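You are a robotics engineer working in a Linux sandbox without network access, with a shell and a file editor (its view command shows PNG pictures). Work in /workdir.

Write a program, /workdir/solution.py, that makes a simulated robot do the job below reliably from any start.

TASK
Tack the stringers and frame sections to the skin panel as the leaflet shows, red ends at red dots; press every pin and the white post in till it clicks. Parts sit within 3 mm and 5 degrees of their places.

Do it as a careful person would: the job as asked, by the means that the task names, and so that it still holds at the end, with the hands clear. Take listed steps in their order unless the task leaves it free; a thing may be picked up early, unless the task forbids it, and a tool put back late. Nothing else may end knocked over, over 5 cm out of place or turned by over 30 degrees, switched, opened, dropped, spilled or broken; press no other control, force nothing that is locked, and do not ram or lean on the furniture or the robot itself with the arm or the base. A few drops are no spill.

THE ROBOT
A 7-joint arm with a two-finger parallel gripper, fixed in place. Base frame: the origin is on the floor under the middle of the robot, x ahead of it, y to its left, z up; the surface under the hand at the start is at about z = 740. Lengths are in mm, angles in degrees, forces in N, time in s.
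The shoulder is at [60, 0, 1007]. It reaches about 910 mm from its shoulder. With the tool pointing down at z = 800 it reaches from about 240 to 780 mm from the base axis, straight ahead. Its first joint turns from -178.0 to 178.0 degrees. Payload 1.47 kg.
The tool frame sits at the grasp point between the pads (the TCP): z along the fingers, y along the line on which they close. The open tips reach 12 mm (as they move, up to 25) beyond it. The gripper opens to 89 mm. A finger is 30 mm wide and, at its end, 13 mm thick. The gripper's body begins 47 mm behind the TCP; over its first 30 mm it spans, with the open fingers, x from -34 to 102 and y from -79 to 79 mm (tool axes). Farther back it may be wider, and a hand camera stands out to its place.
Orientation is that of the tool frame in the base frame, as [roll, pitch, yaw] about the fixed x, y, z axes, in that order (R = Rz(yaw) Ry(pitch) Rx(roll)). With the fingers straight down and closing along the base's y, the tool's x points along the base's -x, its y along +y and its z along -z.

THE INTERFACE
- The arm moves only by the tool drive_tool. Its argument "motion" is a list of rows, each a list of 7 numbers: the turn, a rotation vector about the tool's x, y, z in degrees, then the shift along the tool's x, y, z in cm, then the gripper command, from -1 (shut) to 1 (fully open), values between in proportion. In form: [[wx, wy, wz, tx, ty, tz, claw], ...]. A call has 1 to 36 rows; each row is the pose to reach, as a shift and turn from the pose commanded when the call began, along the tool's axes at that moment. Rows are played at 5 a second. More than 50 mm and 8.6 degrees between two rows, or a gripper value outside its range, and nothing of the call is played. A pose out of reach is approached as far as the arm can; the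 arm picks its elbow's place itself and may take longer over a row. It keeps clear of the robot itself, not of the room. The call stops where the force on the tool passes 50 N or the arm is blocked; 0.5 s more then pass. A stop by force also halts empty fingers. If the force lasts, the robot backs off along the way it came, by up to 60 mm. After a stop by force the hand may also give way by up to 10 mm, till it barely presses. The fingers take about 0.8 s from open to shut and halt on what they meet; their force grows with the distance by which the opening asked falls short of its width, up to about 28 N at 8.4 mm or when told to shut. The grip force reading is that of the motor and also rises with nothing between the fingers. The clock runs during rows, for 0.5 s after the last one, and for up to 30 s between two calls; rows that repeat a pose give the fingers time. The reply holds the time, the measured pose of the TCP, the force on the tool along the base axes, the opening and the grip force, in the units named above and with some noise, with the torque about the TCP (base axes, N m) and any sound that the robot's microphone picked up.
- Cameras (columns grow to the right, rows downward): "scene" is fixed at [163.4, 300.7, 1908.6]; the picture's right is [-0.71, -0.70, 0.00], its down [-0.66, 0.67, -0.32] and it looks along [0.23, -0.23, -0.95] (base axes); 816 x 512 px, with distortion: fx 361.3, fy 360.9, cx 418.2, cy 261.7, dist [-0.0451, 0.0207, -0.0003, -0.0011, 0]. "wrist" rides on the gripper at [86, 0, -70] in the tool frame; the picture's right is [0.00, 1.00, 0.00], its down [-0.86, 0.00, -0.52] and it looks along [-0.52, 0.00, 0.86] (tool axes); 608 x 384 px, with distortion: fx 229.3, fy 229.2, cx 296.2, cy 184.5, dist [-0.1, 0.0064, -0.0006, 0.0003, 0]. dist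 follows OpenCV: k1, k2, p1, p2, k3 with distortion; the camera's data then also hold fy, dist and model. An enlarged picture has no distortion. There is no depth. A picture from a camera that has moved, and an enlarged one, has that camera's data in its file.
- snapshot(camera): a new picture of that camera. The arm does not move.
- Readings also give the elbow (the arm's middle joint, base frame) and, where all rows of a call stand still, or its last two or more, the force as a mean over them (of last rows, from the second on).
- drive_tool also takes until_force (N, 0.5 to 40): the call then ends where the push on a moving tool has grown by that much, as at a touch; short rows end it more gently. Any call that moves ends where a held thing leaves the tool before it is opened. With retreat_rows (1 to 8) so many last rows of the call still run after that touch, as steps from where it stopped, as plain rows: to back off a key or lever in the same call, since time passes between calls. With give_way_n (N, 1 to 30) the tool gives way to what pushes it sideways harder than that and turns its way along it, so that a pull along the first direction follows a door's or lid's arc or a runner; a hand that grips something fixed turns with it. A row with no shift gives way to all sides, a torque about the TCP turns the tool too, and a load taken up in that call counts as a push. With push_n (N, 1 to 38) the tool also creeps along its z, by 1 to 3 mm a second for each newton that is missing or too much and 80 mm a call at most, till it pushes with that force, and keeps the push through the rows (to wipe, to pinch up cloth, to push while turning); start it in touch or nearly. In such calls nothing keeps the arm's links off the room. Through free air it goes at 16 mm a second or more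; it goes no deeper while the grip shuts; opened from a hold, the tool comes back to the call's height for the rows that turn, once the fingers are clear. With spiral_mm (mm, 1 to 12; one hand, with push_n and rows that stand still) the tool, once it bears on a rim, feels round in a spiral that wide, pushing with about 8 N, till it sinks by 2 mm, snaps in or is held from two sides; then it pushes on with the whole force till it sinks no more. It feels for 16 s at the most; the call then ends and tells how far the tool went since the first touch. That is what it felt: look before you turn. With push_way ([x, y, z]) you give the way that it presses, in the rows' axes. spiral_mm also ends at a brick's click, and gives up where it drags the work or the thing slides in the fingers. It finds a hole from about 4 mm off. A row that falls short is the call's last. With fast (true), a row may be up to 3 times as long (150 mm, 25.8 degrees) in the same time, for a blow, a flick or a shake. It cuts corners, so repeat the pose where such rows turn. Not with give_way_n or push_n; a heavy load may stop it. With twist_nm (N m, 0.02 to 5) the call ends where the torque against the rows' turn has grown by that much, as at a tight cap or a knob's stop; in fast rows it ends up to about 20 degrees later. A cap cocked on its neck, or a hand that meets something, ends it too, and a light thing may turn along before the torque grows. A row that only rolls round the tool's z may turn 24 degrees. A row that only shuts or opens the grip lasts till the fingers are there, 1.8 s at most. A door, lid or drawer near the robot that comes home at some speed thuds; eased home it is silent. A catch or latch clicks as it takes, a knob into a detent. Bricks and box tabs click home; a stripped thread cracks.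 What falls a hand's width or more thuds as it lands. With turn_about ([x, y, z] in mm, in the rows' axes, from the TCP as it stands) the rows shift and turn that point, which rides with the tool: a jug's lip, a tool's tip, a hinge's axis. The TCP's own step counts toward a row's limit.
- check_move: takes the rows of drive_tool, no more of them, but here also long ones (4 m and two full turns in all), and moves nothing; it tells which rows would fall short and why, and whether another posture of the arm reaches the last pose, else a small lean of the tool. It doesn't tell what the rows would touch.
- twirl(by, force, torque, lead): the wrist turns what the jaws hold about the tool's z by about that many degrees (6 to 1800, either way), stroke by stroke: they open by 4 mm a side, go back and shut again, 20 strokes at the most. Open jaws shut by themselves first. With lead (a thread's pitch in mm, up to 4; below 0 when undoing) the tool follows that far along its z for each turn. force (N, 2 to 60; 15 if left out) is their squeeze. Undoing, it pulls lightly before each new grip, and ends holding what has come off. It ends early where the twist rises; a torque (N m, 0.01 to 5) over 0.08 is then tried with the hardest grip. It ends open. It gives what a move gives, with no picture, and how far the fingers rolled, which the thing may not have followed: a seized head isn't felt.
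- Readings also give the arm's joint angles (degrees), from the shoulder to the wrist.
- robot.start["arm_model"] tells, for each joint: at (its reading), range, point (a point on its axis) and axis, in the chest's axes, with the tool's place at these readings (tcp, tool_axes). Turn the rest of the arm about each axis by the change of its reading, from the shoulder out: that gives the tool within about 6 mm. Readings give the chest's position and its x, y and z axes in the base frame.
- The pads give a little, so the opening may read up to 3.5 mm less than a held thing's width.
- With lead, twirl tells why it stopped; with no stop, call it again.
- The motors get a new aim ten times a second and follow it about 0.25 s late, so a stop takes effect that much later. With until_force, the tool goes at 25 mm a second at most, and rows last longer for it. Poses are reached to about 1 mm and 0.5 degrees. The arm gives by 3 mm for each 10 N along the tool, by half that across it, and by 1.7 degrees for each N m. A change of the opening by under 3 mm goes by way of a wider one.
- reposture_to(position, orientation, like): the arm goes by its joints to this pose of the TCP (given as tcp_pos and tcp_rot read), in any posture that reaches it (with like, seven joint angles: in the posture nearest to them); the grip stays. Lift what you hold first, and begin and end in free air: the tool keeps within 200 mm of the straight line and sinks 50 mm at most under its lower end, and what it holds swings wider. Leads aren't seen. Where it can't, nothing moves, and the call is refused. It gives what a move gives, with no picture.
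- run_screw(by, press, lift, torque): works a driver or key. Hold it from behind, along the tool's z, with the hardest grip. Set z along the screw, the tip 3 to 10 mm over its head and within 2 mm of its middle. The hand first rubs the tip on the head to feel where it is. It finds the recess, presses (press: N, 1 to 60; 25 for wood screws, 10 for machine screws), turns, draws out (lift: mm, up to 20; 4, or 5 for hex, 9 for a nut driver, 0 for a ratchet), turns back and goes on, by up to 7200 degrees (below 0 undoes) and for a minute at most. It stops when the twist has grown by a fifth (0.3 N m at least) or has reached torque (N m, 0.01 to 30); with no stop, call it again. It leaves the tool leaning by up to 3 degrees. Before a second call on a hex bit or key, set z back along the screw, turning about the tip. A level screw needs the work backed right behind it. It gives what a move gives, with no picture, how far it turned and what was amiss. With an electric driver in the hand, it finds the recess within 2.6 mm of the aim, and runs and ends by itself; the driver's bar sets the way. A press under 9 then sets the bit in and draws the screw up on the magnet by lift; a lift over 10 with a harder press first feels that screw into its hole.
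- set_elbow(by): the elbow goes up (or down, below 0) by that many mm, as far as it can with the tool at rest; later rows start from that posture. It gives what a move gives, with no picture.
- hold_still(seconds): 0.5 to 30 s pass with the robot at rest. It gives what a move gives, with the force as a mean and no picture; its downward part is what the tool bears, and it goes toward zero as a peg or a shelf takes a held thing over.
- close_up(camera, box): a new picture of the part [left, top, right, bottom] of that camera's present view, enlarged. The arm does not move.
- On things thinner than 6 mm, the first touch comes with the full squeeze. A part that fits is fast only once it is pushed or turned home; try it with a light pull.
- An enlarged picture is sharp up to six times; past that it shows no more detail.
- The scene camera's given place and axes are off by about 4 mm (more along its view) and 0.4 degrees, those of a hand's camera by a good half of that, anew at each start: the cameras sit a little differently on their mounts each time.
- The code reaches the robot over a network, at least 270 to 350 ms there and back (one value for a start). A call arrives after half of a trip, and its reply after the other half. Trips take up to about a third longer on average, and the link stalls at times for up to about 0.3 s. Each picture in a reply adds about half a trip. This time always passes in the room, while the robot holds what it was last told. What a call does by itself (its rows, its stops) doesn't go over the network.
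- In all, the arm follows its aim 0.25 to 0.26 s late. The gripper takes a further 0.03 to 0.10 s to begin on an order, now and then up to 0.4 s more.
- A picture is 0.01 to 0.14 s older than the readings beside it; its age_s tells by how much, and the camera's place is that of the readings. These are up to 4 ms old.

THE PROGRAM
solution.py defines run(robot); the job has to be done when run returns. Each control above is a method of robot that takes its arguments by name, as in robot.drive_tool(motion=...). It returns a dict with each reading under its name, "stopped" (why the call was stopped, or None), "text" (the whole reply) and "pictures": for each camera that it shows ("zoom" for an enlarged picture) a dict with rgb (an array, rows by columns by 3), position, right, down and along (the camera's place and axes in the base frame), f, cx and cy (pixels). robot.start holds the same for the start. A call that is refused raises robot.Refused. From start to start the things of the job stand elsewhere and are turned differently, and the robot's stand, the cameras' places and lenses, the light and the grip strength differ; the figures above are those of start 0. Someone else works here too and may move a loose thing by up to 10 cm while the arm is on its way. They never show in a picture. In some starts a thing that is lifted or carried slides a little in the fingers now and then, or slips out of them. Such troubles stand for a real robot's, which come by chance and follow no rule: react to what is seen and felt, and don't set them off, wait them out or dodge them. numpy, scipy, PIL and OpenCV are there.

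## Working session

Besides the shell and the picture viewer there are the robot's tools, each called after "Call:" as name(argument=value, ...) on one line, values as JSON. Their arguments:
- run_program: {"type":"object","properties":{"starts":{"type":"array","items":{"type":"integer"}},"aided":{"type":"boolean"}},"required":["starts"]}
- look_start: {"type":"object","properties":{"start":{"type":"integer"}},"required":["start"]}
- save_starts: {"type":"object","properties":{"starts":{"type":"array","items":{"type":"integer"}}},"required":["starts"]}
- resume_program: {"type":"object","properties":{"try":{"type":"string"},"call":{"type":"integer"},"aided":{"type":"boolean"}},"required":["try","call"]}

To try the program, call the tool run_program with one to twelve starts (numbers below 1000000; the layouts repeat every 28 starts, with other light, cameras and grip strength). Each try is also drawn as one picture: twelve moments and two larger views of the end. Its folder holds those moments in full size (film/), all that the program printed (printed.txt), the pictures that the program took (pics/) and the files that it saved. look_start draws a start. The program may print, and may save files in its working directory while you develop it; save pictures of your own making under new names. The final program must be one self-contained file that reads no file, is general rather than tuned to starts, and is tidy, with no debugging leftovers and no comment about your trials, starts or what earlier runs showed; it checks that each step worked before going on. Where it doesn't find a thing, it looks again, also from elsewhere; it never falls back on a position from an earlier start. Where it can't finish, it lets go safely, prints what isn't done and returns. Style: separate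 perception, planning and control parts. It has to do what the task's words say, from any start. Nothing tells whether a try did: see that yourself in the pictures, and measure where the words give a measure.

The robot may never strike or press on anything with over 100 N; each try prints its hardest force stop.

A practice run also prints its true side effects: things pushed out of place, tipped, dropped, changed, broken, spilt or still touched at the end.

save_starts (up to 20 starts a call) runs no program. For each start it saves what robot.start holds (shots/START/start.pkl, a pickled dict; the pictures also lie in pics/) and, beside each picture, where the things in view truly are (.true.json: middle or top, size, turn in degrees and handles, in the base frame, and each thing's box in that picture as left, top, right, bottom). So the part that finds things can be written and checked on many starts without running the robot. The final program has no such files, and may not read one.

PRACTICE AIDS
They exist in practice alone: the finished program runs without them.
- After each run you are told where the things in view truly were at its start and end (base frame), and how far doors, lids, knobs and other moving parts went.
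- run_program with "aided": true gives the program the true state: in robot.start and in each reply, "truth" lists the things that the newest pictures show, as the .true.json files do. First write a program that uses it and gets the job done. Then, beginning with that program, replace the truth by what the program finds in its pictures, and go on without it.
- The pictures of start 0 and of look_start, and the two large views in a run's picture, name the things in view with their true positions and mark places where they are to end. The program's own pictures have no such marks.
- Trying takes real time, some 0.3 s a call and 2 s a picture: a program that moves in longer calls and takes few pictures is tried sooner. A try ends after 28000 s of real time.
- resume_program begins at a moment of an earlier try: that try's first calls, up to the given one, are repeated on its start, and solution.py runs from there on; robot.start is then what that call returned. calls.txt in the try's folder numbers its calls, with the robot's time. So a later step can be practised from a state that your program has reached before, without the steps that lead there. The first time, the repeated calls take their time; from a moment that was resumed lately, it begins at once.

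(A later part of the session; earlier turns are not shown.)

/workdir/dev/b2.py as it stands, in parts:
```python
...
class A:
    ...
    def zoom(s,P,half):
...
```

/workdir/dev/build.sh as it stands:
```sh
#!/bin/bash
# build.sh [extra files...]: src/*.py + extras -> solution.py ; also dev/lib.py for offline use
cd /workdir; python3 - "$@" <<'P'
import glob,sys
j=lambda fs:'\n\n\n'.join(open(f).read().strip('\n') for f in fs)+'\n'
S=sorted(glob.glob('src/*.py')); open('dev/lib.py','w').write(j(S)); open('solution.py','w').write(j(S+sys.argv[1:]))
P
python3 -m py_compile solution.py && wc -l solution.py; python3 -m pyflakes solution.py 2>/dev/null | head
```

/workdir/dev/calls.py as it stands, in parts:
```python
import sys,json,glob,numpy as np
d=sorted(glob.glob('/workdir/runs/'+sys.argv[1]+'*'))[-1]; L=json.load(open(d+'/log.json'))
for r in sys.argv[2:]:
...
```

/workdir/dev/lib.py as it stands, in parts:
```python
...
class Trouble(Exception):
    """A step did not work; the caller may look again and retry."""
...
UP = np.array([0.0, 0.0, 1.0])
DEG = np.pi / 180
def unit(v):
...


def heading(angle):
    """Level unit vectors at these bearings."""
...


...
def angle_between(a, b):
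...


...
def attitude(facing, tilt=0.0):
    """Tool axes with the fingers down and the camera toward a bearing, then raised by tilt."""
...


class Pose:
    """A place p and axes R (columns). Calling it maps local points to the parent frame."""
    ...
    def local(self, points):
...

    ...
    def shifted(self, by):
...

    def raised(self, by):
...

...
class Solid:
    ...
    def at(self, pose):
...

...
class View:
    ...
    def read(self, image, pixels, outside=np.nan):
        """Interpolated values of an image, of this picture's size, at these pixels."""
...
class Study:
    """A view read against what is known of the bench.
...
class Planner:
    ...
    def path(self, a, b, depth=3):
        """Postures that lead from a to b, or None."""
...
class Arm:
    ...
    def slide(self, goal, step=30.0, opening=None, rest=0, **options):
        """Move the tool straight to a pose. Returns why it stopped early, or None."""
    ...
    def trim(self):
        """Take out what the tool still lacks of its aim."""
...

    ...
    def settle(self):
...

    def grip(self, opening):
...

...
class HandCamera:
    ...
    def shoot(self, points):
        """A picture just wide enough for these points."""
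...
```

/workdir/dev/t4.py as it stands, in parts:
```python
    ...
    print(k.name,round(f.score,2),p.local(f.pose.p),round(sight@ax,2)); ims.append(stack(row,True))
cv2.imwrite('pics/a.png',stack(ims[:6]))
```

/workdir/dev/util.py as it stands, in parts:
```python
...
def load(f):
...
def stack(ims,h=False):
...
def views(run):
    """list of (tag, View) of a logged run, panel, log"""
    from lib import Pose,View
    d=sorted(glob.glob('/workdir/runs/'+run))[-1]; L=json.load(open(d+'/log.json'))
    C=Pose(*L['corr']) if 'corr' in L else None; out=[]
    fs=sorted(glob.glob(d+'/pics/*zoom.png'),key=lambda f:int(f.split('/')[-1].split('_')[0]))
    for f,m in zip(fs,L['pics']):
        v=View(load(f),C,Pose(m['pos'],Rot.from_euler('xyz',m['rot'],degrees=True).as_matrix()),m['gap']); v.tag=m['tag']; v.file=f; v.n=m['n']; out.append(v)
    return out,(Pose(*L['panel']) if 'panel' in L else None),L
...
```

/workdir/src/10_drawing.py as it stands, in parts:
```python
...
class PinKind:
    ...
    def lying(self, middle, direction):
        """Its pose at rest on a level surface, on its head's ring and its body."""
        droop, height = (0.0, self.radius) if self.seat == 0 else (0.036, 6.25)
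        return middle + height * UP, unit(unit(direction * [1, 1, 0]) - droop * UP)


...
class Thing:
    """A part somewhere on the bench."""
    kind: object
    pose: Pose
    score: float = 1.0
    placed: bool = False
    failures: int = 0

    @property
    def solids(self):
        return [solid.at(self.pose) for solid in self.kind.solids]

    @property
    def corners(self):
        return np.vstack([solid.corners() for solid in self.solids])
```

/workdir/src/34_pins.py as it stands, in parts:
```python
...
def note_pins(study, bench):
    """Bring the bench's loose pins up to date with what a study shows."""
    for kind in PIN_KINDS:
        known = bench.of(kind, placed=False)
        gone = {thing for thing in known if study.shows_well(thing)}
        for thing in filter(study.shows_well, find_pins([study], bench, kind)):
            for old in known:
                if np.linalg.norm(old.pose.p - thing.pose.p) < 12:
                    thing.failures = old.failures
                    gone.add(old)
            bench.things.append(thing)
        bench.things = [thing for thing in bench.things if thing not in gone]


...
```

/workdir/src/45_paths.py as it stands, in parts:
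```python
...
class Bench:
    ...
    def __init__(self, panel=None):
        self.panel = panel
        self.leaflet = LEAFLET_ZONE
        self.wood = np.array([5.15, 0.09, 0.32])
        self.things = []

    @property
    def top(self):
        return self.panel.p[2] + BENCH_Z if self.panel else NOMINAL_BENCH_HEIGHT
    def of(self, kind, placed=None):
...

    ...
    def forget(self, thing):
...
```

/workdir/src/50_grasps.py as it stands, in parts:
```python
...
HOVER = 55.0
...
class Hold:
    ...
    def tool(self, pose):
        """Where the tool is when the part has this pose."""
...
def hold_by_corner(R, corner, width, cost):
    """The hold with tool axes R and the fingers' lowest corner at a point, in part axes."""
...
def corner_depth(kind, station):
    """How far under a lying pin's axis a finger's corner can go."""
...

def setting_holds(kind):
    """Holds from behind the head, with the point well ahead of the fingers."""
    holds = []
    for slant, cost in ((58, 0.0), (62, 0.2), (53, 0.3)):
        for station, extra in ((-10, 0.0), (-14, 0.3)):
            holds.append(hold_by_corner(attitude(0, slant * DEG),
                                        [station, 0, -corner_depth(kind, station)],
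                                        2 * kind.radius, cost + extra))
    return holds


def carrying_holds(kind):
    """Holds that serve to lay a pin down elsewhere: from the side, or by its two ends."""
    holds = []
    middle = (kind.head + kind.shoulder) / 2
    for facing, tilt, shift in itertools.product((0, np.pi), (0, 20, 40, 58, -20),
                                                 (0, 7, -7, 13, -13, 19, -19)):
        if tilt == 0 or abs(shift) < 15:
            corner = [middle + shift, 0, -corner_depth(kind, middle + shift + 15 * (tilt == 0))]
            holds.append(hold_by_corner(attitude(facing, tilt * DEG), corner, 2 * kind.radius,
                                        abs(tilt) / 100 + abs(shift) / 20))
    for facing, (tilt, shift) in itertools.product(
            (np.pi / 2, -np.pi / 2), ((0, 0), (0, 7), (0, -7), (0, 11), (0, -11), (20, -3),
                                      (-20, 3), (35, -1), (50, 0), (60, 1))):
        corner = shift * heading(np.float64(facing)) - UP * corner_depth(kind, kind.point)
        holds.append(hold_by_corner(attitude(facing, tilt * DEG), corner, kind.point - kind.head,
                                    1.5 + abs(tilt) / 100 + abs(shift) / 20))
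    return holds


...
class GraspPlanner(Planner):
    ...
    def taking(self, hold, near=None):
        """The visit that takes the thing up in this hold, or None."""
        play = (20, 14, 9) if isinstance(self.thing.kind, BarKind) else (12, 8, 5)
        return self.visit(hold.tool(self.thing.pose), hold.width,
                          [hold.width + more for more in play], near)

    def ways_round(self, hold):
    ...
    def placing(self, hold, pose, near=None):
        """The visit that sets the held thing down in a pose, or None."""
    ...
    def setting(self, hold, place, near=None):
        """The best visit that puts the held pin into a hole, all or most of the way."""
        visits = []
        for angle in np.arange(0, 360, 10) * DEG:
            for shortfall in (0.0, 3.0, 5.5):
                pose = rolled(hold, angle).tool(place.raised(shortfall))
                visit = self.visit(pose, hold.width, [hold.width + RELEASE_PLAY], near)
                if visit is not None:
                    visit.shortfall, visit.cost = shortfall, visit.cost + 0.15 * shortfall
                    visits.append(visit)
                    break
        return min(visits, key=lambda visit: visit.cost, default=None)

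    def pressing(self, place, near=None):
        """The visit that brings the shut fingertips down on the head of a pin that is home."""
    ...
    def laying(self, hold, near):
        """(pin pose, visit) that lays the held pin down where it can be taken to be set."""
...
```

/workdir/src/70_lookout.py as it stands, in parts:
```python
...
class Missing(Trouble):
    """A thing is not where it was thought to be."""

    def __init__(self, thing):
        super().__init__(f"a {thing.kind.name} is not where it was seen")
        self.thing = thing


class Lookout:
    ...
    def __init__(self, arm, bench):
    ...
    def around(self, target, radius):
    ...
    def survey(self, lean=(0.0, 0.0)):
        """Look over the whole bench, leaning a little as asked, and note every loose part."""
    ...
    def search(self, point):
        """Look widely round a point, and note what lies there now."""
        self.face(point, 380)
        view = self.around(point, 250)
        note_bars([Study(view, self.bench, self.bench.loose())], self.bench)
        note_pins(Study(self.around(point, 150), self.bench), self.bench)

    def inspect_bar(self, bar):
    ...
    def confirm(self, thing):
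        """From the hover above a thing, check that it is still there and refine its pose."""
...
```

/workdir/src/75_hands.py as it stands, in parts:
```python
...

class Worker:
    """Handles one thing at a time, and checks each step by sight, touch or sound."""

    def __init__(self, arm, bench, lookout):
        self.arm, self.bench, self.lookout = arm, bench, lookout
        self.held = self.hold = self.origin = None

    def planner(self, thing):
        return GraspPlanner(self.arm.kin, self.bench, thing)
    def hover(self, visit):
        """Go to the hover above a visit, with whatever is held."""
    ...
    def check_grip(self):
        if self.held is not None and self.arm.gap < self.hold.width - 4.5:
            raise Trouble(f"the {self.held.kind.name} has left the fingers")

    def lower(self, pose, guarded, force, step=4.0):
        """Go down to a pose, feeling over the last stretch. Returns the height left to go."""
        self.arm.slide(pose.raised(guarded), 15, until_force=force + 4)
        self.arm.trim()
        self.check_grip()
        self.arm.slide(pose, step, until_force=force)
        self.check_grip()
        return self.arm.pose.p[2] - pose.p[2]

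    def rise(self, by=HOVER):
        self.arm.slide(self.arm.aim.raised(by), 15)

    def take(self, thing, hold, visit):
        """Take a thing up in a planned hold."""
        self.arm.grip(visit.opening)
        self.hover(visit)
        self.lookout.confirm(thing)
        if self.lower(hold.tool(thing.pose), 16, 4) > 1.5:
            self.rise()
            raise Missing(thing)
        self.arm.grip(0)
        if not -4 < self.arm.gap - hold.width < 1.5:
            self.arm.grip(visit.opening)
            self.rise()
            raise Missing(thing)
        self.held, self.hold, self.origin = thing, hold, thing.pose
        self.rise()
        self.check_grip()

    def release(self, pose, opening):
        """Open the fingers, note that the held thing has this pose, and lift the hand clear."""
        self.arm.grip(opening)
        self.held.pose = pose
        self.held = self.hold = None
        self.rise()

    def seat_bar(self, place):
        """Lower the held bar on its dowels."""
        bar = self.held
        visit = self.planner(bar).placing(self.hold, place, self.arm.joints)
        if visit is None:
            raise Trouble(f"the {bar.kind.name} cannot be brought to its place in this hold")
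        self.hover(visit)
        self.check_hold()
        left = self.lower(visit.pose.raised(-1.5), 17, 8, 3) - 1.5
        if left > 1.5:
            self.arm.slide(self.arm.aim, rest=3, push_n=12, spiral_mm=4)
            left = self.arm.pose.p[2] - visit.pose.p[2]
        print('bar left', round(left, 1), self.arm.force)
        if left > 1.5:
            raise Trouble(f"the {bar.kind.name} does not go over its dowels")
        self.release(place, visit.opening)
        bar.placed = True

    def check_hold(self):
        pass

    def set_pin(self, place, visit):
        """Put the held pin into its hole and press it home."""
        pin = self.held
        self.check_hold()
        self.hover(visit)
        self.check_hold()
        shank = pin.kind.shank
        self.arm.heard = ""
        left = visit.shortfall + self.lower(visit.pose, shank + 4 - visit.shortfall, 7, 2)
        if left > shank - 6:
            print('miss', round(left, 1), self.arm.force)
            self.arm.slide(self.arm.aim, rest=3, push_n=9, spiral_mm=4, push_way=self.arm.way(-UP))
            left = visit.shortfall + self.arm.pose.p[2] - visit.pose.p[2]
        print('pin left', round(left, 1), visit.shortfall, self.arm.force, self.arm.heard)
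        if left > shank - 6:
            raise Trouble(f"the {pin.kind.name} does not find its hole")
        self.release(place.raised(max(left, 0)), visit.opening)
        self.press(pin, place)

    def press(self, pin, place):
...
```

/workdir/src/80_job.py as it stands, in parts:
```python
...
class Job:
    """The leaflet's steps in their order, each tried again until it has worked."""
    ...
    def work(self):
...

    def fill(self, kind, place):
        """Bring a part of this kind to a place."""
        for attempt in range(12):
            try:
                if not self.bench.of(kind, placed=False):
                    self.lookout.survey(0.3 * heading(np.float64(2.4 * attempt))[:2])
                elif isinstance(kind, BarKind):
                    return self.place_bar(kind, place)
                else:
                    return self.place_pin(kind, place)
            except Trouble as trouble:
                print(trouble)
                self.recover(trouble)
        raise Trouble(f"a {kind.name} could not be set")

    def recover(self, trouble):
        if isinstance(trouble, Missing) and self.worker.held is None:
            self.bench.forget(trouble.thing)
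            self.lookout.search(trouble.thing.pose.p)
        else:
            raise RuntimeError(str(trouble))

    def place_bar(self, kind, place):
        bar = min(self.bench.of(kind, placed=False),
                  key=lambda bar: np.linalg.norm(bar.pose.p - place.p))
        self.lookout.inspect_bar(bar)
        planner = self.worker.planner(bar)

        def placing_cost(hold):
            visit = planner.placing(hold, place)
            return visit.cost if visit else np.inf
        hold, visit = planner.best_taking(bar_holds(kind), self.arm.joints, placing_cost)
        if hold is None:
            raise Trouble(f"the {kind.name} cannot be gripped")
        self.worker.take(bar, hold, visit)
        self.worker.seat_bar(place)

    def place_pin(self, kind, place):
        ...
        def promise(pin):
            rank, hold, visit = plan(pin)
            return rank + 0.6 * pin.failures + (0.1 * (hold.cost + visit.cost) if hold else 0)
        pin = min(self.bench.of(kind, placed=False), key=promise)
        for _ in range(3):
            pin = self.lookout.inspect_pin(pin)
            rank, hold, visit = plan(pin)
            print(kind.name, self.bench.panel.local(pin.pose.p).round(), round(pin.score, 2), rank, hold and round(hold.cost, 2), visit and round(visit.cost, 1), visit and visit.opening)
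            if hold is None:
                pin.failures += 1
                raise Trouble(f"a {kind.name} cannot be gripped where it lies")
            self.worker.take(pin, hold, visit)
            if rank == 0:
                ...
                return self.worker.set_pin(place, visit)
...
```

```bash
cd /workdir; python3 dev/calls.py 019 195-204 332-338 347-360; cat > dev/hand.py <<'E'
import sys; sys.path.insert(0,'dev')
from lib import *; from util import *
ims=[]
for run in sys.argv[1].split(','):
  V,P,L=views(run+'*'); N=[int(x) for x in sys.argv[2:]]
  for v,m in zip(V,L['pics'] if 0 else [p for p in L['pics'] if p['tag']!='truth']): pass
  fs={int(f.split('/')[-1].split('_')[0]):f for f in glob.glob(glob.glob('/workdir/runs/'+run+'*')[0]+'/pics/*zoom.png')}
  zs=[p for p in L['pics'] if p['tag']!='truth']
  for f,m in zip([fs[k] for k in sorted(fs)],zs):
    if (m['n'] in N) if N else m['tag']=='hand':
        im=cv2.imread(f); cv2.putText(im,str(m['n']),(5,25),0,.9,(255,0,255),2); ims.append(cv2.resize(im,None,fx=.62,fy=.62,interpolation=cv2.INTER_AREA))
cv2.imwrite('pics/a.png',stack([stack(ims[i:i+4],True) for i in range(0,len(ims),4)]))
E
python3 dev/hand.py 019 59 83 107 114 183 193 339 346
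```

```text
195 driv until=11 t 358 [470.7, -192.7, 821.0] [-180, 32, -180] F [1.0, -0.3, 0.0] g 14.0  
196 driv until=7 t 361 [471.3, -193.0, 806.1] [-180, 33, -180] F [-1.9, 0.6, 6.0] g 14.0  
197 driv  t 363 [471.3, -193.1, 806.1] [-180, 33, -180] F [0.29, -0.01, 0.13] g 21.5  
198 driv  t 364 [470.8, -193.2, 857.6] [180, 32, -180] F [0.1, -0.1, -0.3] g 21.5  
199 driv  t 366 [471.7, -192.6, 857.6] [-180, 32, -180] F [-0.15, -0.1, -0.01] g 0.1  
200 repo  t 368 [491.3, -192.4, 879.6] [180, 0, -90] F [-0.1, 0.5, -0.4] g 0.1  
201 hold  t 370 [491.3, -192.5, 879.6] [180, 0, -90] F [-0.01, 0.08, -0.29] g 0.1  
202 driv until=26 t 372 [490.8, -193.0, 840.9] [180, 0, -90] F [0.2, -0.5, 0.2] g 0.1  
203 driv until=22 t 375 [492.5, -193.3, 826.1] [-180, 0, -90] F [-1.6, 0.1, 7.6] g 0.1  
204 driv  t 377 [491.1, -192.9, 875.9] [-180, 0, -90] F [-0.3, -0.5, -1.2] g 0.1  snap
332 hold  t 607 [340.7, 398.8, 823.5] [180, -51, 19] F [0.12, 0.05, 0.23] g 25.9  
333 clos 
334 driv until=8 t 610 [341.5, 398.1, 784.4] [180, -51, 19] F [-1.3, 0.3, -0.1] g 25.9  
335 driv until=4 t 612 [341.6, 398.3, 768.5] [180, -51, 19] F [-0.3, 0.3, 0.0] g 25.9  
336 driv  t 614 [341.5, 398.1, 769.3] [-180, -51, 19] F [0.24, 0.06, 0.77] g 12.0  
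337 driv  t 615 [341.9, 397.4, 823.9] [180, -51, 19] F [-0.2, 0.4, -0.5] g 12.0  
338 hold  t 617 [342.1, 397.5, 823.9] [180, -51, 19] F [0.05, -0.03, -0.45] g 12.0  
347 snap truth
348 driv until=11 t 631 [369.0, -193.0, 814.0] [180, 37, 180] F [0.1, -0.3, 0.5] g 11.5  
349 driv until=7 t 633 [369.5, -193.5, 810.2] [180, 37, -180] F [1.2, -0.9, 0.1] g 11.5 stopped in row 5: the force on the tool changed by as much as was aske 
350 driv push_=9 spira=4 t 646 [366.5, -197.8, 802.5] [-180, 38, 178] F [0.79, 0.58, 7.41] g 11.5 stopped in row 4: it sank and bears again, or is held from two sides;  
351 driv  t 648 [366.5, -197.8, 802.4] [-180, 38, 178] F [0.04, -0.2, 0.04] g 21.4  
352 driv  t 650 [367.2, -197.4, 857.0] [-180, 38, 178] F [-0.1, 0.4, -0.8] g 21.4  
353 driv  t 651 [367.2, -197.5, 857.0] [-180, 38, 178] F [0.17, 0.0, 0.07] g 0.1  
354 repo  t 654 [390.8, -193.3, 880.0] [-180, 0, -90] F [0.3, -0.6, 0.1] g 0.1  
355 hold  t 655 [390.5, -193.0, 879.5] [180, 0, -90] F [0.31, 0.19, 0.26] g 0.1  
356 driv until=26 t 658 [390.2, -192.8, 840.3] [180, 0, -90] F [-0.5, -0.7, 0.1] g 0.1  
357 driv  t 659 [390.3, -192.9, 840.7] [180, 0, -90] F [0.25, 0.02, -0.07] g 0.1  
358 driv until=22 t 662 [391.0, -193.4, 821.7] [-180, 0, -90] F [0.4, 0.2, 2.4] g 0.1  
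359 driv  t 664 [389.6, -192.2, 875.9] [-180, 0, -90] F [0.3, 0.2, 0.2] g 0.1  
360 repo  t 666 [423.4, -136.2, 1072.1] [180, -14, -120] F [0.2, -0.2, -1.0] g 0.1  
```

View /workdir/pics/a.png

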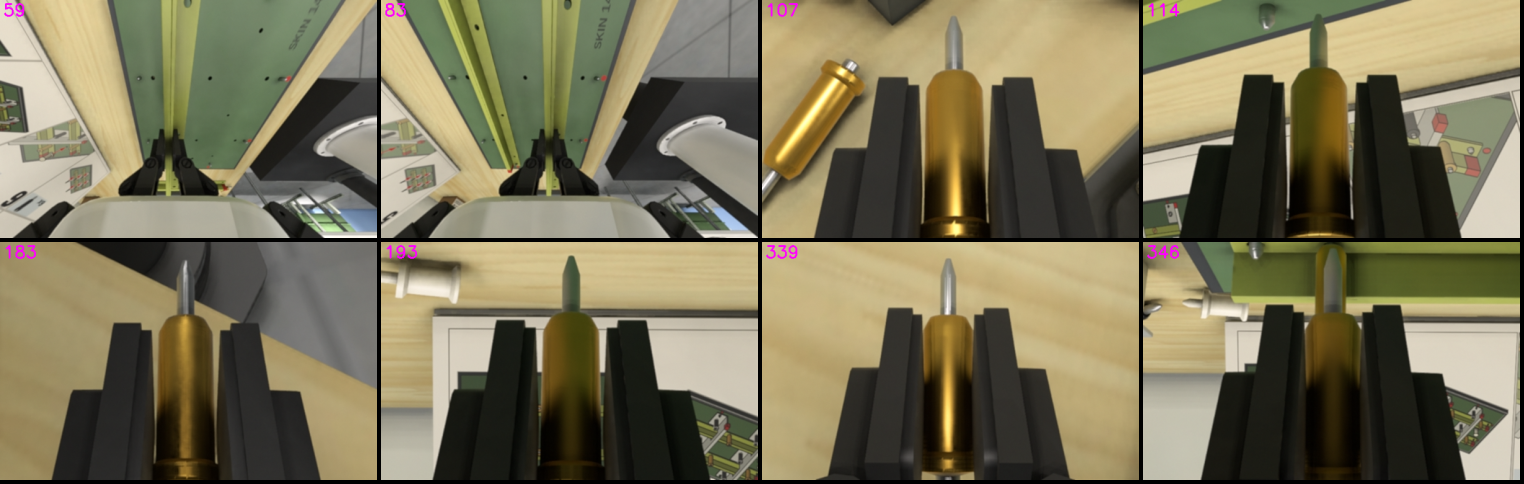

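```bash
cd /workdir; python3 dev/calls.py 019 50-65 84-90 116-126; python3 - <<'E'
import json
L=json.load(open('/workdir/runs/019_start0/log.json')); print(L['panel'][0])
print([c['stopped'] for c in L['calls'] if c['n'] in (349,350)])
print([ (c['n'],[round(x) for x in c['joint angles']]) for c in L['calls'] if c['n'] in (117,153,196,232,289,349)])
E
```

```text
50 clos 
51 driv until=8 t 90 [450.4, 177.1, 787.6] [-180, 0, 0] F [0.1, -0.8, 1.0] g 30.5  
52 driv  t 91 [450.5, 176.6, 787.7] [180, 0, 0] F [-0.05, -0.17, 0.02] g 30.5  
53 driv until=4 t 93 [450.1, 176.0, 771.4] [180, 0, 0] F [0.7, -0.6, 0.4] g 30.5  
54 driv  t 95 [450.1, 175.8, 771.8] [180, 0, 0] F [-0.15, -0.34, 0.54] g 8.8  
55 driv  t 96 [450.0, 175.7, 826.3] [180, 0, 0] F [-0.8, 0.3, -1.0] g 8.8  
56 repo  t 98 [504.4, -73.5, 848.7] [180, 0, -90] F [0.1, -0.4, -1.4] g 8.8  
57 hold  t 100 [504.6, -73.2, 848.3] [180, 0, -90] F [-0.04, 0.0, -1.13] g 8.8  
58 hold  t 101 [504.6, -73.2, 848.2] [180, 0, -90] F [-0.2, 0.02, -1.18] g 8.8  
59 clos hand
60 snap truth
61 driv until=12 t 105 [504.2, -72.3, 808.6] [180, 0, -90] F [-0.2, -0.5, -1.2] g 8.8  
62 driv  t 106 [504.6, -72.4, 809.1] [180, 0, -90] F [0.02, 0.13, -1.07] g 8.8  
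63 driv until=8 t 108 [504.2, -72.4, 799.4] [180, 0, -90] F [0.1, 0.2, -1.3] g 8.8 stopped in row 6: the force on the tool changed by as much as was aske 
64 driv push_=12 spira=4 t 124 [504.7, -72.0, 792.8] [179, -1, -90] F [-0.59, -0.29, 6.79] g 8.8 stopped in row 4: it sank and bears again, or is held from two sides;  
65 driv  t 125 [504.6, -72.1, 792.8] [179, -1, -90] F [0.28, 0.13, 0.01] g 20.5  
84 snap truth
85 driv until=12 t 155 [403.9, -73.4, 808.7] [180, 0, -90] F [-0.2, -0.2, -1.2] g 9.2  
86 driv  t 156 [404.0, -73.3, 809.0] [180, 0, -90] F [0.04, 0.17, -0.98] g 9.2  
87 driv until=8 t 158 [404.1, -73.0, 794.6] [180, 0, -90] F [-0.9, 0.3, 0.5] g 9.2 stopped in row 6: the force on the tool changed by as much as was aske 
88 driv  t 160 [405.1, -73.0, 794.9] [180, 0, -90] F [-0.03, 0.12, 0.1] g 20.6  
89 driv  t 161 [404.4, -72.8, 849.8] [-180, 0, -90] F [-0.1, 0.2, 0.2] g 20.6  
90 repo  t 170 [292.4, 310.5, 864.4] [160, 4, -178] F [0.2, 0.5, 1.1] g 20.6  
116 driv until=11 t 214 [474.1, 56.7, 822.3] [180, 28, 150] F [0.3, -0.2, -0.5] g 14.2  
117 driv until=7 t 216 [474.9, 56.6, 809.1] [180, 28, 150] F [-1.3, -0.8, 4.1] g 14.2  
118 driv  t 218 [474.9, 56.5, 809.1] [180, 28, 150] F [-0.08, 0.01, -0.06] g 21.6  
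119 driv  t 220 [474.2, 57.2, 862.6] [180, 28, 150] F [0.0, 0.2, -0.1] g 21.6  
120 driv  t 222 [474.5, 57.2, 862.6] [180, 28, 150] F [0.06, 0.16, 0.31] g 0.0  
121 repo  t 224 [491.4, 47.0, 879.8] [180, 0, 90] F [0.7, -0.1, -0.1] g 0.0  
122 hold  t 226 [491.4, 47.0, 879.7] [180, 0, 90] F [-0.12, 0.21, -0.34] g 0.0  
123 driv until=26 t 228 [490.6, 46.6, 841.0] [180, 0, 90] F [-1.0, -0.7, -0.7] g 0.0  
124 driv until=22 t 231 [492.2, 47.4, 825.0] [180, 0, 90] F [-2.8, -0.8, 8.5] g 0.0  snap
125 driv  t 233 [491.4, 46.8, 876.0] [180, 0, 90] F [-0.5, -0.4, -0.9] g 0.0  
126 repo  t 238 [406.6, 391.7, 871.8] [170, 10, -180] F [0.3, 0.5, 0.0] g 0.0  
[440.69218476571154, -73.08462758549429, 762.4415562446685]
["stopped in row 5: the force on the tool changed by as much as was asked; the commanded pose now lies on the row's line, as far along as the tool got", 'stopped in row 4: it sank and bears again, or is held from two sides; the commanded pose is now the measured one']
[(117, [11, 2, -3, 149, -70, 18, -76]), (153, [-6, 0, -9, 149, 74, 23, 68]), (196, [-19, 8, -3, 142, 95, 12, 66]), (232, [18, -13, 3, 165, -69, 29, -58]), (289, [-28, -14, 1, 163, 62, 34, 59]), (349, [-40, -7, 5, 160, 101, 21, 50])]
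```

```bash
cd /workdir
python3 - <<'E'
import json
L=json.load(open('/workdir/runs/019_start0/log.json')); print([p['n'] for p in L['pics'] if 358<p['n']<400])
E
python3 dev/hand.py 019 $(python3 -c "
import json
L=json.load(open('/workdir/runs/019_start0/log.json')); print(*[p['n'] for p in L['pics'] if 358<p['n']<400][:3],50)")
```

```text
[362, 364, 367, 370, 373, 376, 379, 382, 385, 388, 392, 395, 398]
```

View /workdir/pics/a.png

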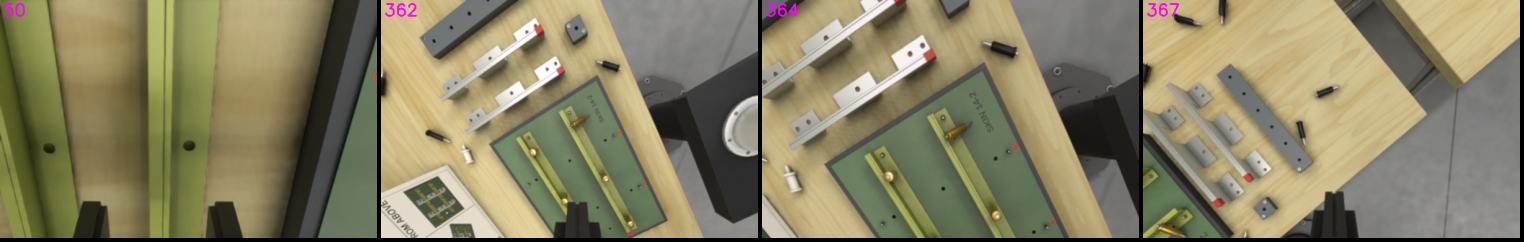

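```bash
cd /workdir; cat > dev/ed.py <<'E'
def sub(f,*pairs):
    f='/workdir/src/'+f if '/' not in f else f
    s=open(f).read()
    for a,b in zip(pairs[::2],pairs[1::2]):
        assert s.count(a)==1,(s.count(a),a)
        s=s.replace(a,b)
    open(f,'w').write(s)
def cut(f,a,b,new):
    f='/workdir/src/'+f; s=open(f).read(); i=s.index(a); j=s.index(b,i+1) if b else len(s)
    open(f,'w').write(s[:i]+new+s[j:])
E
python3 - <<'E'
import sys; sys.path.insert(0,'dev')
from ed import *
sub('10_drawing.py','(0.036, 6.25)','(0.048, 6.2)','    failures: int = 0\n','')
sub('34_pins.py','''            for old in known:
                if np.linalg.norm(old.pose.p - thing.pose.p) < 12:
                    thing.failures = old.failures
                    gone.add(old)
''','''            gone |= {old for old in known if np.linalg.norm(old.pose.p - thing.pose.p) < 12}
''')
sub('45_paths.py','''        self.things = []
''','''        self.things = []
        self.misses = []
        self.failed_grips = []
''')
cut('50_grasps.py','def setting_holds','def carrying_holds','''def setting_holds(kind):
    """Holds from behind, with the head's ring well within the pads and the point ahead."""
    holds = []
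    for slant, station, cost in ((58, 10, 0.0), (62, 11, 0.2), (53, 8.5, 0.3)):
        station += kind.head
        holds.append(hold_by_corner(attitude(0, slant * DEG),
                                    [station, 0, -corner_depth(kind, station)],
                                    2 * kind.radius, cost))
    return holds


''')
sub('50_grasps.py','''        return self.visit(hold.tool(self.thing.pose), hold.width,
                          [hold.width + more for more in play], near)
''','''        pose = hold.tool(self.thing.pose)
        visit = self.visit(pose, hold.width, [hold.width + more for more in play], near)
        if visit is not None:
            for shift, twist in map(pose.offset, self.bench.failed_grips):
                visit.cost += 4 * (np.linalg.norm(shift) < 8 and np.linalg.norm(twist) < 15 * DEG)
        return visit
''','(0.0, 3.0, 5.5)','(3.5, 6.0)','all or most of the way','most of the way')
cut('75_hands.py','    def lower(','    def rise','''    def approach(self, pose):
        """Go down to a pose in what should be free air."""
        stopped = self.arm.slide(pose, 15, until_force=10)
        self.check_grip()
        if not stopped:
            self.arm.trim()

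    def lower(self, pose, force, step=3.0):
        """Go gently down to a pose, or till something resists. Returns the height left."""
        for _ in range(4):
            before = self.arm.pose.p[2]
            stopped = self.arm.slide(pose, step, until_force=force)
            self.check_grip()
            if not stopped or before - self.arm.pose.p[2] < 1.0:
                break
        return self.arm.pose.p[2] - pose.p[2]

''')
cut('75_hands.py','    def take(','    def release','''    def take(self, thing, hold, visit):
        """Take a thing up in a planned hold."""
        self.arm.grip(visit.opening)
        self.hover(visit)
        self.lookout.confirm(thing)
        pose = hold.tool(thing.pose)
        self.approach(pose.raised(17))
        gripped = self.lower(pose, 4, 4) < 1.5
        if gripped:
            self.arm.grip(0)
            gripped = -4 < self.arm.gap - hold.width < 1.5
        if not gripped:
            self.bench.failed_grips.append(pose)
            self.arm.grip(visit.opening)
            self.rise()
            raise Missing(thing, "was not gripped")
        self.held, self.hold, self.origin = thing, hold, thing.pose
        self.rise()
        self.check_grip()

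''')
cut('75_hands.py','    def seat_bar(',None,'''    def seat_bar(self, place):
        """Lower the held bar on its dowels."""
        bar = self.held
        visit = self.planner(bar).placing(self.hold, place, self.arm.joints)
        if visit is None:
            raise Trouble(f"the {bar.kind.name} cannot be brought to its place in this hold")
        self.hover(visit)
        self.check_hold()
        self.approach(visit.pose.raised(17))
        left = self.lower(visit.pose.raised(-3), 10) - 3
        note('bar', left)
        if left > 2:
            self.arm.slide(self.arm.aim, rest=3, push_n=12, spiral_mm=4)
            left = self.arm.pose.p[2] - visit.pose.p[2]
            note('spiral', left)
        if left > 2:
            raise Trouble(f"the {bar.kind.name} does not go over its dowels")
        self.release(place, visit.opening)
        bar.placed = True

    def check_hold(self):
        pass

    def set_pin(self, place, visit):
        """Put the held pin into its hole and press it home."""
        pin = self.held
        self.check_hold()
        self.hover(visit)
        self.check_hold()
        self.arm.heard = ""
        clear = pin.kind.shank + 4 - visit.shortfall
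        ahead = unit(visit.pose.axis * [1, 1, 0])
        for along, across in FEELING_PATTERN:
            pose = visit.pose.shifted(along * ahead + across * np.cross(UP, ahead))
            self.approach(pose.raised(clear))
            left = visit.shortfall + self.lower(pose, 6, 2)
            note('in', left, visit.shortfall, *self.arm.force)
            if left < 7.5:
                self.release(place.raised(max(left, 0)), visit.opening)
                return self.press(pin, place)
            self.arm.slide(pose.raised(clear), 10)
        raise Trouble(f"the {pin.kind.name} does not find its hole")

    def press(self, pin, place):
        """Press on the head of a pin that stands in its hole, till it clicks."""
        visit = self.planner(pin).pressing(place, self.arm.joints)
        if visit is None:
            raise Missing(pin, "cannot be pressed")
        self.arm.grip(0)
        self.hover(visit)
        self.approach(visit.pose.raised(12))
        for force in (18, 26, 34):
            self.arm.slide(visit.pose.raised(-14), 2, until_force=force)
            self.arm.settle()
            left = self.arm.pose.p[2] - visit.pose.p[2]
            note('press', left, self.arm.heard)
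            if "snap" in self.arm.heard or left < 1:
                break
        self.arm.slide(visit.pose.raised(HOVER), 15)
        if not ("snap" in self.arm.heard and abs(left) < 3 or abs(left) < 1):
            raise Missing(pin, "did not click")
        pin.pose, pin.placed = place, True

    def lay_down(self):
        """Lay the held thing down: a bar where it was, a pin where it is easy to take up."""
        thing, planner = self.held, self.planner(self.held)
        if isinstance(thing.kind, BarKind):
            pose, visit = self.origin, planner.placing(self.hold, self.origin, self.arm.joints)
        else:
            pose, visit = planner.laying(self.hold, self.arm.joints)
        if visit is None:
            raise Trouble("no free spot on the bench")
        self.hover(visit)
        self.approach(visit.pose.raised(14))
        self.lower(visit.pose, 3)
        self.release(pose, visit.opening)
''')
sub('75_hands.py','class Worker:','''FEELING_PATTERN = [(0, 0), (2.3, 0), (-2.3, 0), (0, 2), (0, -2), (4.6, 0), (-4.6, 0)]


class Worker:''','''            raise Trouble(f"the {self.held.kind.name} has left the fingers")
''','''            thing, self.held, self.hold = self.held, None, None
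            thing.pose = Pose([*self.arm.pose.p[:2], self.bench.top], thing.pose.R)
            raise Missing(thing, "has left the fingers")
''')
sub('70_lookout.py','''    def __init__(self, thing):
        super().__init__(f"a {thing.kind.name} is not where it was seen")''','''    def __init__(self, thing, what="is not where it was seen"):
        super().__init__(f"a {thing.kind.name} {what}")''',
'''        note_pins(Study(self.around(point, 150), self.bench), self.bench)
''','''        note_pins(Study(self.around(point, 150), self.bench), self.bench)
''')
cut('80_job.py','    def fill(','    def place_bar','''    def fill(self, kind, place):
        """Bring a part of this kind to a place."""
        surveys = 0
        for _ in range(12):
            try:
                if self.worker.held is not None:
                    self.put_away()
                elif self.bench.of(kind, placed=False):
                    step = self.place_bar if isinstance(kind, BarKind) else self.place_pin
                    return step(kind, place)
                elif surveys < 2:
                    surveys += 1
                    self.lookout.survey(0.35 * heading(np.float64(2.4 * surveys))[:2])
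            except Missing as trouble:
                note('TROUBLE', str(trouble))
                self.look_for(trouble.thing)
            except Trouble as trouble:
                note('TROUBLE', str(trouble))
        raise Trouble(f"a {kind.name} could not be set")

    def put_away(self):
        self.arm.settle()
        self.worker.check_grip()
        self.worker.rise(30)
        self.worker.lay_down()

    def look_for(self, thing):
        self.bench.forget(thing)
        self.bench.misses.append(thing.pose.p)
        self.worker.rise(30)
        self.lookout.search(thing.pose.p)

''')
sub('80_job.py','''            return rank + 0.6 * pin.failures +''','''            misses = sum(np.linalg.norm(pin.pose.p - p) < 15 for p in self.bench.misses)
            return rank + 0.6 * misses +''','''                pin.failures += 1
''','''                self.bench.misses.append(pin.pose.p)
''')
s=open('src/80_job.py').read(); import re
s=re.sub(r"            print\(kind.name.*\n","            note('\\\\n' + kind.name[:5], *self.bench.panel.local(pin.pose.p).round().astype(int), int(100 * pin.score), 'DS'[rank] if hold else 'X', hold and hold.cost, visit and visit.cost, visit and visit.opening)\n",s)
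open('src/80_job.py','w').write(s)
E
cat > dev/x_job.py <<'E'
NOTES = []
def note(*a):
    NOTES.append(' '.join(f'{x:.1f}' if isinstance(x, (float, np.floating)) else str(x) for x in a) + f' @{ROBOT[0].n};')
ROBOT = []

class DevWorker(Worker):
    def check_hold(s):
        r = s.arm.robot; r.tag = 'hand'; T = s.arm.pose @ s.hold.part
        if isinstance(s.held.kind, PinKind): s.lookout.camera.shoot(T([(x, y, z) for x in (-36, 36) for y in (-12, 12) for z in (-12, 12)]))
        else: s.lookout.camera.shoot(np.vstack([x.at(T).corners() for x in s.held.kind.solids]))
        r.log['pics'][-1].update(hold=[s.hold.part.p.tolist(), s.hold.part.R.tolist()], kind=s.held.kind.name)
        if 'truth' in r.start:
            r.tag = 'truth'; t = min(r.snapshot(camera='wrist').get('truth'), key=lambda t: np.linalg.norm(t['centre'] - T.p))
            if isinstance(s.held.kind, PinKind):
                note('h', s.arm.gap, str(((t['centre'] - T.p) @ s.arm.pose.R).round().astype(int)), round(t['tilt'] - angle_between(T.axis, -UP) / DEG))
            else: note('\nhand', s.arm.gap, str(T.local(t['centre']).round(1)), t['yaw'], t['tilt'])
        r.tag = ''

@guarded
def run(robot):
    np.set_printoptions(precision=1, suppress=True); ROBOT[:] = [robot]
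    job = Job(robot); job.worker = DevWorker(job.arm, job.bench, job.lookout)
    try: job.work()
    finally:
        open('notes.txt', 'w').write(' '.join(NOTES) + '\n')
        print('placed', sum(t.placed for t in job.bench.things), [n for n in NOTES if 'TROUBLE' in n][:6])
        P = job.bench.panel; C = job.lookout.camera.correction
        robot.log['panel'] = [P.p.tolist(), P.R.tolist()]; robot.log['corr'] = [C.p.tolist(), C.R.tolist()]
E
dev/build.sh dev/x_log.py dev/x_job.py; python3 dev/t5.py 0
```

```text
2065 solution.py
0 0(150,4,1.9) 0(-150,4,1.5) 0(-170,4,1.2) 0(140,6,3.5) S(-140,6,3.1) S(-160,4,1.0) 0(-60,4,1.5) S(-70,4,0.7) S(-90,4,0.8) S(-60,4,1.4) S(-70,4,0.6) X[ 251. -392.  -16.](-70,4,0.7) ?(0,4,0.6) 13
```

Call:
run_program(starts=[0,1,3], aided=true)

```text
start 0: the program ran to its end; ended at 1309 s after 750 calls; force stops 0; side effects: none; picture: runs/020_start0/film.png
truly, at the start (base frame, mm): stringer middle [451.0, 167.0, 751.0], turned 0.0 degrees; frame section middle [476.0, -309.0, 760.0], turned -90.0 degrees; stringer middle [449.0, 230.0, 751.0], turned 1.0 degrees; frame section middle [476.0, -381.0, 760.0], turned -90.0 degrees; gold tack pin middle [277.0, 263.0, 746.0], turned 118.0 degrees; gold tack pin middle [353.0, 345.0, 746.0], turned 118.0 degrees; gold tack pin middle [303.0, 376.0, 746.0], turned 17.0 degrees; gold tack pin middle [393.0, 411.0, 746.0], turned 22.0 degrees; gold tack pin middle [574.0, 378.0, 746.0], turned -160.0 degrees; gold tack pin middle [262.0, 351.0, 746.0], turned -132.0 degrees; black tack pin middle [375.0, -495.0, 746.0], turned 63.0 degrees; black tack pin middle [281.0, -264.0, 746.0], turned -137.0 degrees; black tack pin middle [692.0, -465.0, 746.0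], turned 128.0 degrees; black tack pin middle [666.0, -324.0, 746.0], turned 35.0 degrees; black tack pin middle [666.0, -530.0, 746.0], turned 47.0 degrees; black tack pin middle [408.0, -593.0, 746.0], turned 164.0 degrees
truly, at the end (base frame, mm): stringer middle [496.0, -73.0, 773.0], turned -90.0 degrees; frame section middle [441.0, 1.0, 782.0], turned -90.0 degrees; stringer middle [395.0, -73.0, 773.0], turned -90.0 degrees; frame section middle [441.0, -129.0, 782.0], turned -90.0 degrees; gold tack pin middle [491.0, -193.0, 775.0], turned 99.0 degrees; gold tack pin middle [391.0, -193.0, 775.0], turned 94.0 degrees; gold tack pin middle [391.0, 47.0, 775.0], turned 51.0 degrees; gold tack pin middle [491.0, -73.0, 775.0], turned 122.0 degrees; gold tack pin middle [391.0, -73.0, 775.0], turned 148.0 degrees; gold tack pin middle [491.0, 47.0, 775.0], turned 70.0 degrees; black tack pin middle [441.0, -138.0, 775.0], turned -174.0 degrees; black tack pin middle [441.0, -8.0, 775.0], turned -173.0 degrees; black tack pin middle [692.0, -465.0, 746.0], turned 128.0 degrees; black tack pin middle [353.0, -8.0, 775.0], turned -175.0 degrees; black tack pin middle [529.0, -138.0, 775.0], turned -109.0 degrees; black tack pin middle [529.0, -8.0, 775.0], turned -152.0 degrees
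placed 15 ['TROUBLE a black pin cannot be gripped where it lies @684;', 'TROUBLE a black pin cannot be gripped where it lies @690;', 'TROUBLE a black pin cannot be gripped where it lies @696;', 'TROUBLE a black pin cannot be gripped where it lies @702;', 'TROUBLE a black pin cannot be gripped where it lies @708;', 'TROUBLE a black pin cannot be gripped where it lies @714;']
EXC Trouble('a black pin could not be set') 1936
wall 1583 cpu 89 refused 0

start 1: the program ran to its end; ended at 723 s after 436 calls; force stops 0; side effects: none; picture: runs/020_start1/film.png
truly, at the start (base frame, mm): stringer middle [486.0, 273.0, 751.0], turned 0.0 degrees; frame section middle [511.0, -203.0, 760.0], turned -90.0 degrees; stringer middle [486.0, 338.0, 751.0], turned 0.0 degrees; frame section middle [511.0, -275.0, 760.0], turned -90.0 degrees; gold tack pin middle [603.0, 447.0, 746.0], turned -161.0 degrees; gold tack pin middle [302.0, 229.0, 746.0], turned -29.0 degrees; gold tack pin middle [451.0, 513.0, 746.0], turned -52.0 degrees; gold tack pin middle [567.0, 515.0, 746.0], turned -81.0 degrees; gold tack pin middle [386.0, 445.0, 746.0], turned 94.0 degrees; gold tack pin middle [746.0, 377.0, 746.0], turned -67.0 degrees; black tack pin middle [567.0, -424.0, 746.0], turned 84.0 degrees; black tack pin middle [725.0, -393.0, 746.0], turned 39.0 degrees; black tack pin middle [365.0, -260.0, 746.0], turned 88.0 degrees; black tack pin middle [435.0, -445.0, 746.0], turned 62.0 degrees; black tack pin middle [729.0, -313.0, 746.0], turned 88.0 degrees; black tack pin middle [648.0, -160.0, 746.0], turned -154.0 degrees
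truly, at the end (base frame, mm): stringer middle [531.0, 34.0, 773.0], turned -90.0 degrees; frame section middle [511.0, -203.0, 760.0], turned -90.0 degrees; stringer middle [430.0, 33.0, 773.0], turned -90.0 degrees; frame section middle [511.0, -275.0, 760.0], turned -90.0 degrees; gold tack pin middle [463.0, 32.0, 778.0], turned 99.0 degrees; gold tack pin middle [427.0, 153.0, 775.0], turned 24.0 degrees; gold tack pin middle [526.0, -87.0, 775.0], turned 110.0 degrees; gold tack pin middle [527.0, 153.0, 775.0], turned 68.0 degrees; gold tack pin middle [386.0, 445.0, 746.0], turned 94.0 degrees; gold tack pin middle [526.0, 33.0, 775.0], turned 101.0 degrees; black tack pin middle [567.0, -424.0, 746.0], turned 84.0 degrees; black tack pin middle [725.0, -393.0, 746.0], turned 39.0 degrees; black tack pin middle [365.0, -260.0, 746.0], turned 88.0 degrees; black tack pin middle [435.0, -445.0, 746.0], turned 62.0 degrees; black tack pin middle [729.0, -313.0, 746.0], turned 88.0 degrees; black tack pin middle [648.0, -160.0, 746.0], turned -154.0 degrees
placed 6 ['TROUBLE a gold pin did not click @331;', 'TROUBLE a gold pin is not where it was seen @340;', 'TROUBLE a gold pin is not where it was seen @349;', 'TROUBLE a gold pin is not where it was seen @358;', 'TROUBLE a gold pin cannot be gripped where it lies @370;', 'TROUBLE a gold pin cannot be gripped where it lies @376;']
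EXC Trouble('a gold pin could not be set') 1936
wall 875 cpu 49 refused 2

start 3: the program ran to its end; ended at 1306 s after 775 calls; force stops 0; side effects: none; picture: runs/020_start3/film.png
truly, at the start (base frame, mm): stringer middle [451.0, 308.0, 751.0], turned 0.0 degrees; frame section middle [476.0, -167.0, 760.0], turned -90.0 degrees; stringer middle [451.0, 373.0, 751.0], turned 0.0 degrees; frame section middle [476.0, -239.0, 760.0], turned -90.0 degrees; gold tack pin middle [670.0, 337.0, 746.0], turned -104.0 degrees; gold tack pin middle [329.0, 549.0, 746.0], turned -29.0 degrees; gold tack pin middle [663.0, 432.0, 746.0], turned 17.0 degrees; gold tack pin middle [270.0, 432.0, 746.0], turned -169.0 degrees; gold tack pin middle [503.0, 556.0, 746.0], turned 87.0 degrees; gold tack pin middle [619.0, 456.0, 746.0], turned -41.0 degrees; black tack pin middle [295.0, -137.0, 746.0], turned 163.0 degrees; black tack pin middle [383.0, -412.0, 746.0], turned 149.0 degrees; black tack pin middle [262.0, -218.0, 746.0], turned -68.0 degrees; black tack pin middle [305.0, -281.0, 746.0], turned 148.0 degrees; black tack pin middle [317.0, -389.0, 746.0], turned 85.0 degrees; black tack pin middle [677.0, -320.0, 746.0], turned -39.0 degrees
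truly, at the end (base frame, mm): stringer middle [495.0, 69.0, 773.0], turned -90.0 degrees; frame section middle [441.0, 142.0, 782.0], turned -90.0 degrees; stringer middle [396.0, 69.0, 773.0], turned -90.0 degrees; frame section middle [441.0, 12.0, 782.0], turned -90.0 degrees; gold tack pin middle [491.0, 69.0, 775.0], turned 69.0 degrees; gold tack pin middle [391.0, 189.0, 775.0], turned 71.0 degrees; gold tack pin middle [391.0, -51.0, 775.0], turned 145.0 degrees; gold tack pin middle [491.0, 189.0, 775.0], turned 86.0 degrees; gold tack pin middle [391.0, 69.0, 775.0], turned 66.0 degrees; gold tack pin middle [491.0, -52.0, 775.0], turned 112.0 degrees; black tack pin middle [353.0, 3.0, 775.0], turned -152.0 degrees; black tack pin middle [441.0, 134.0, 775.0], turned -161.0 degrees; black tack pin middle [441.0, 3.0, 775.0], turned -164.0 degrees; black tack pin middle [529.0, 3.0, 775.0], turned -152.0 degrees; black tack pin middle [529.0, 134.0, 775.0], turned -150.0 degrees; black tack pin middle [353.0, 134.0, 775.0], turned -159.0 degrees
placed 17 ['TROUBLE the stringer does not go over its dowels @65;']
wall 1610 cpu 77 refused 3
```

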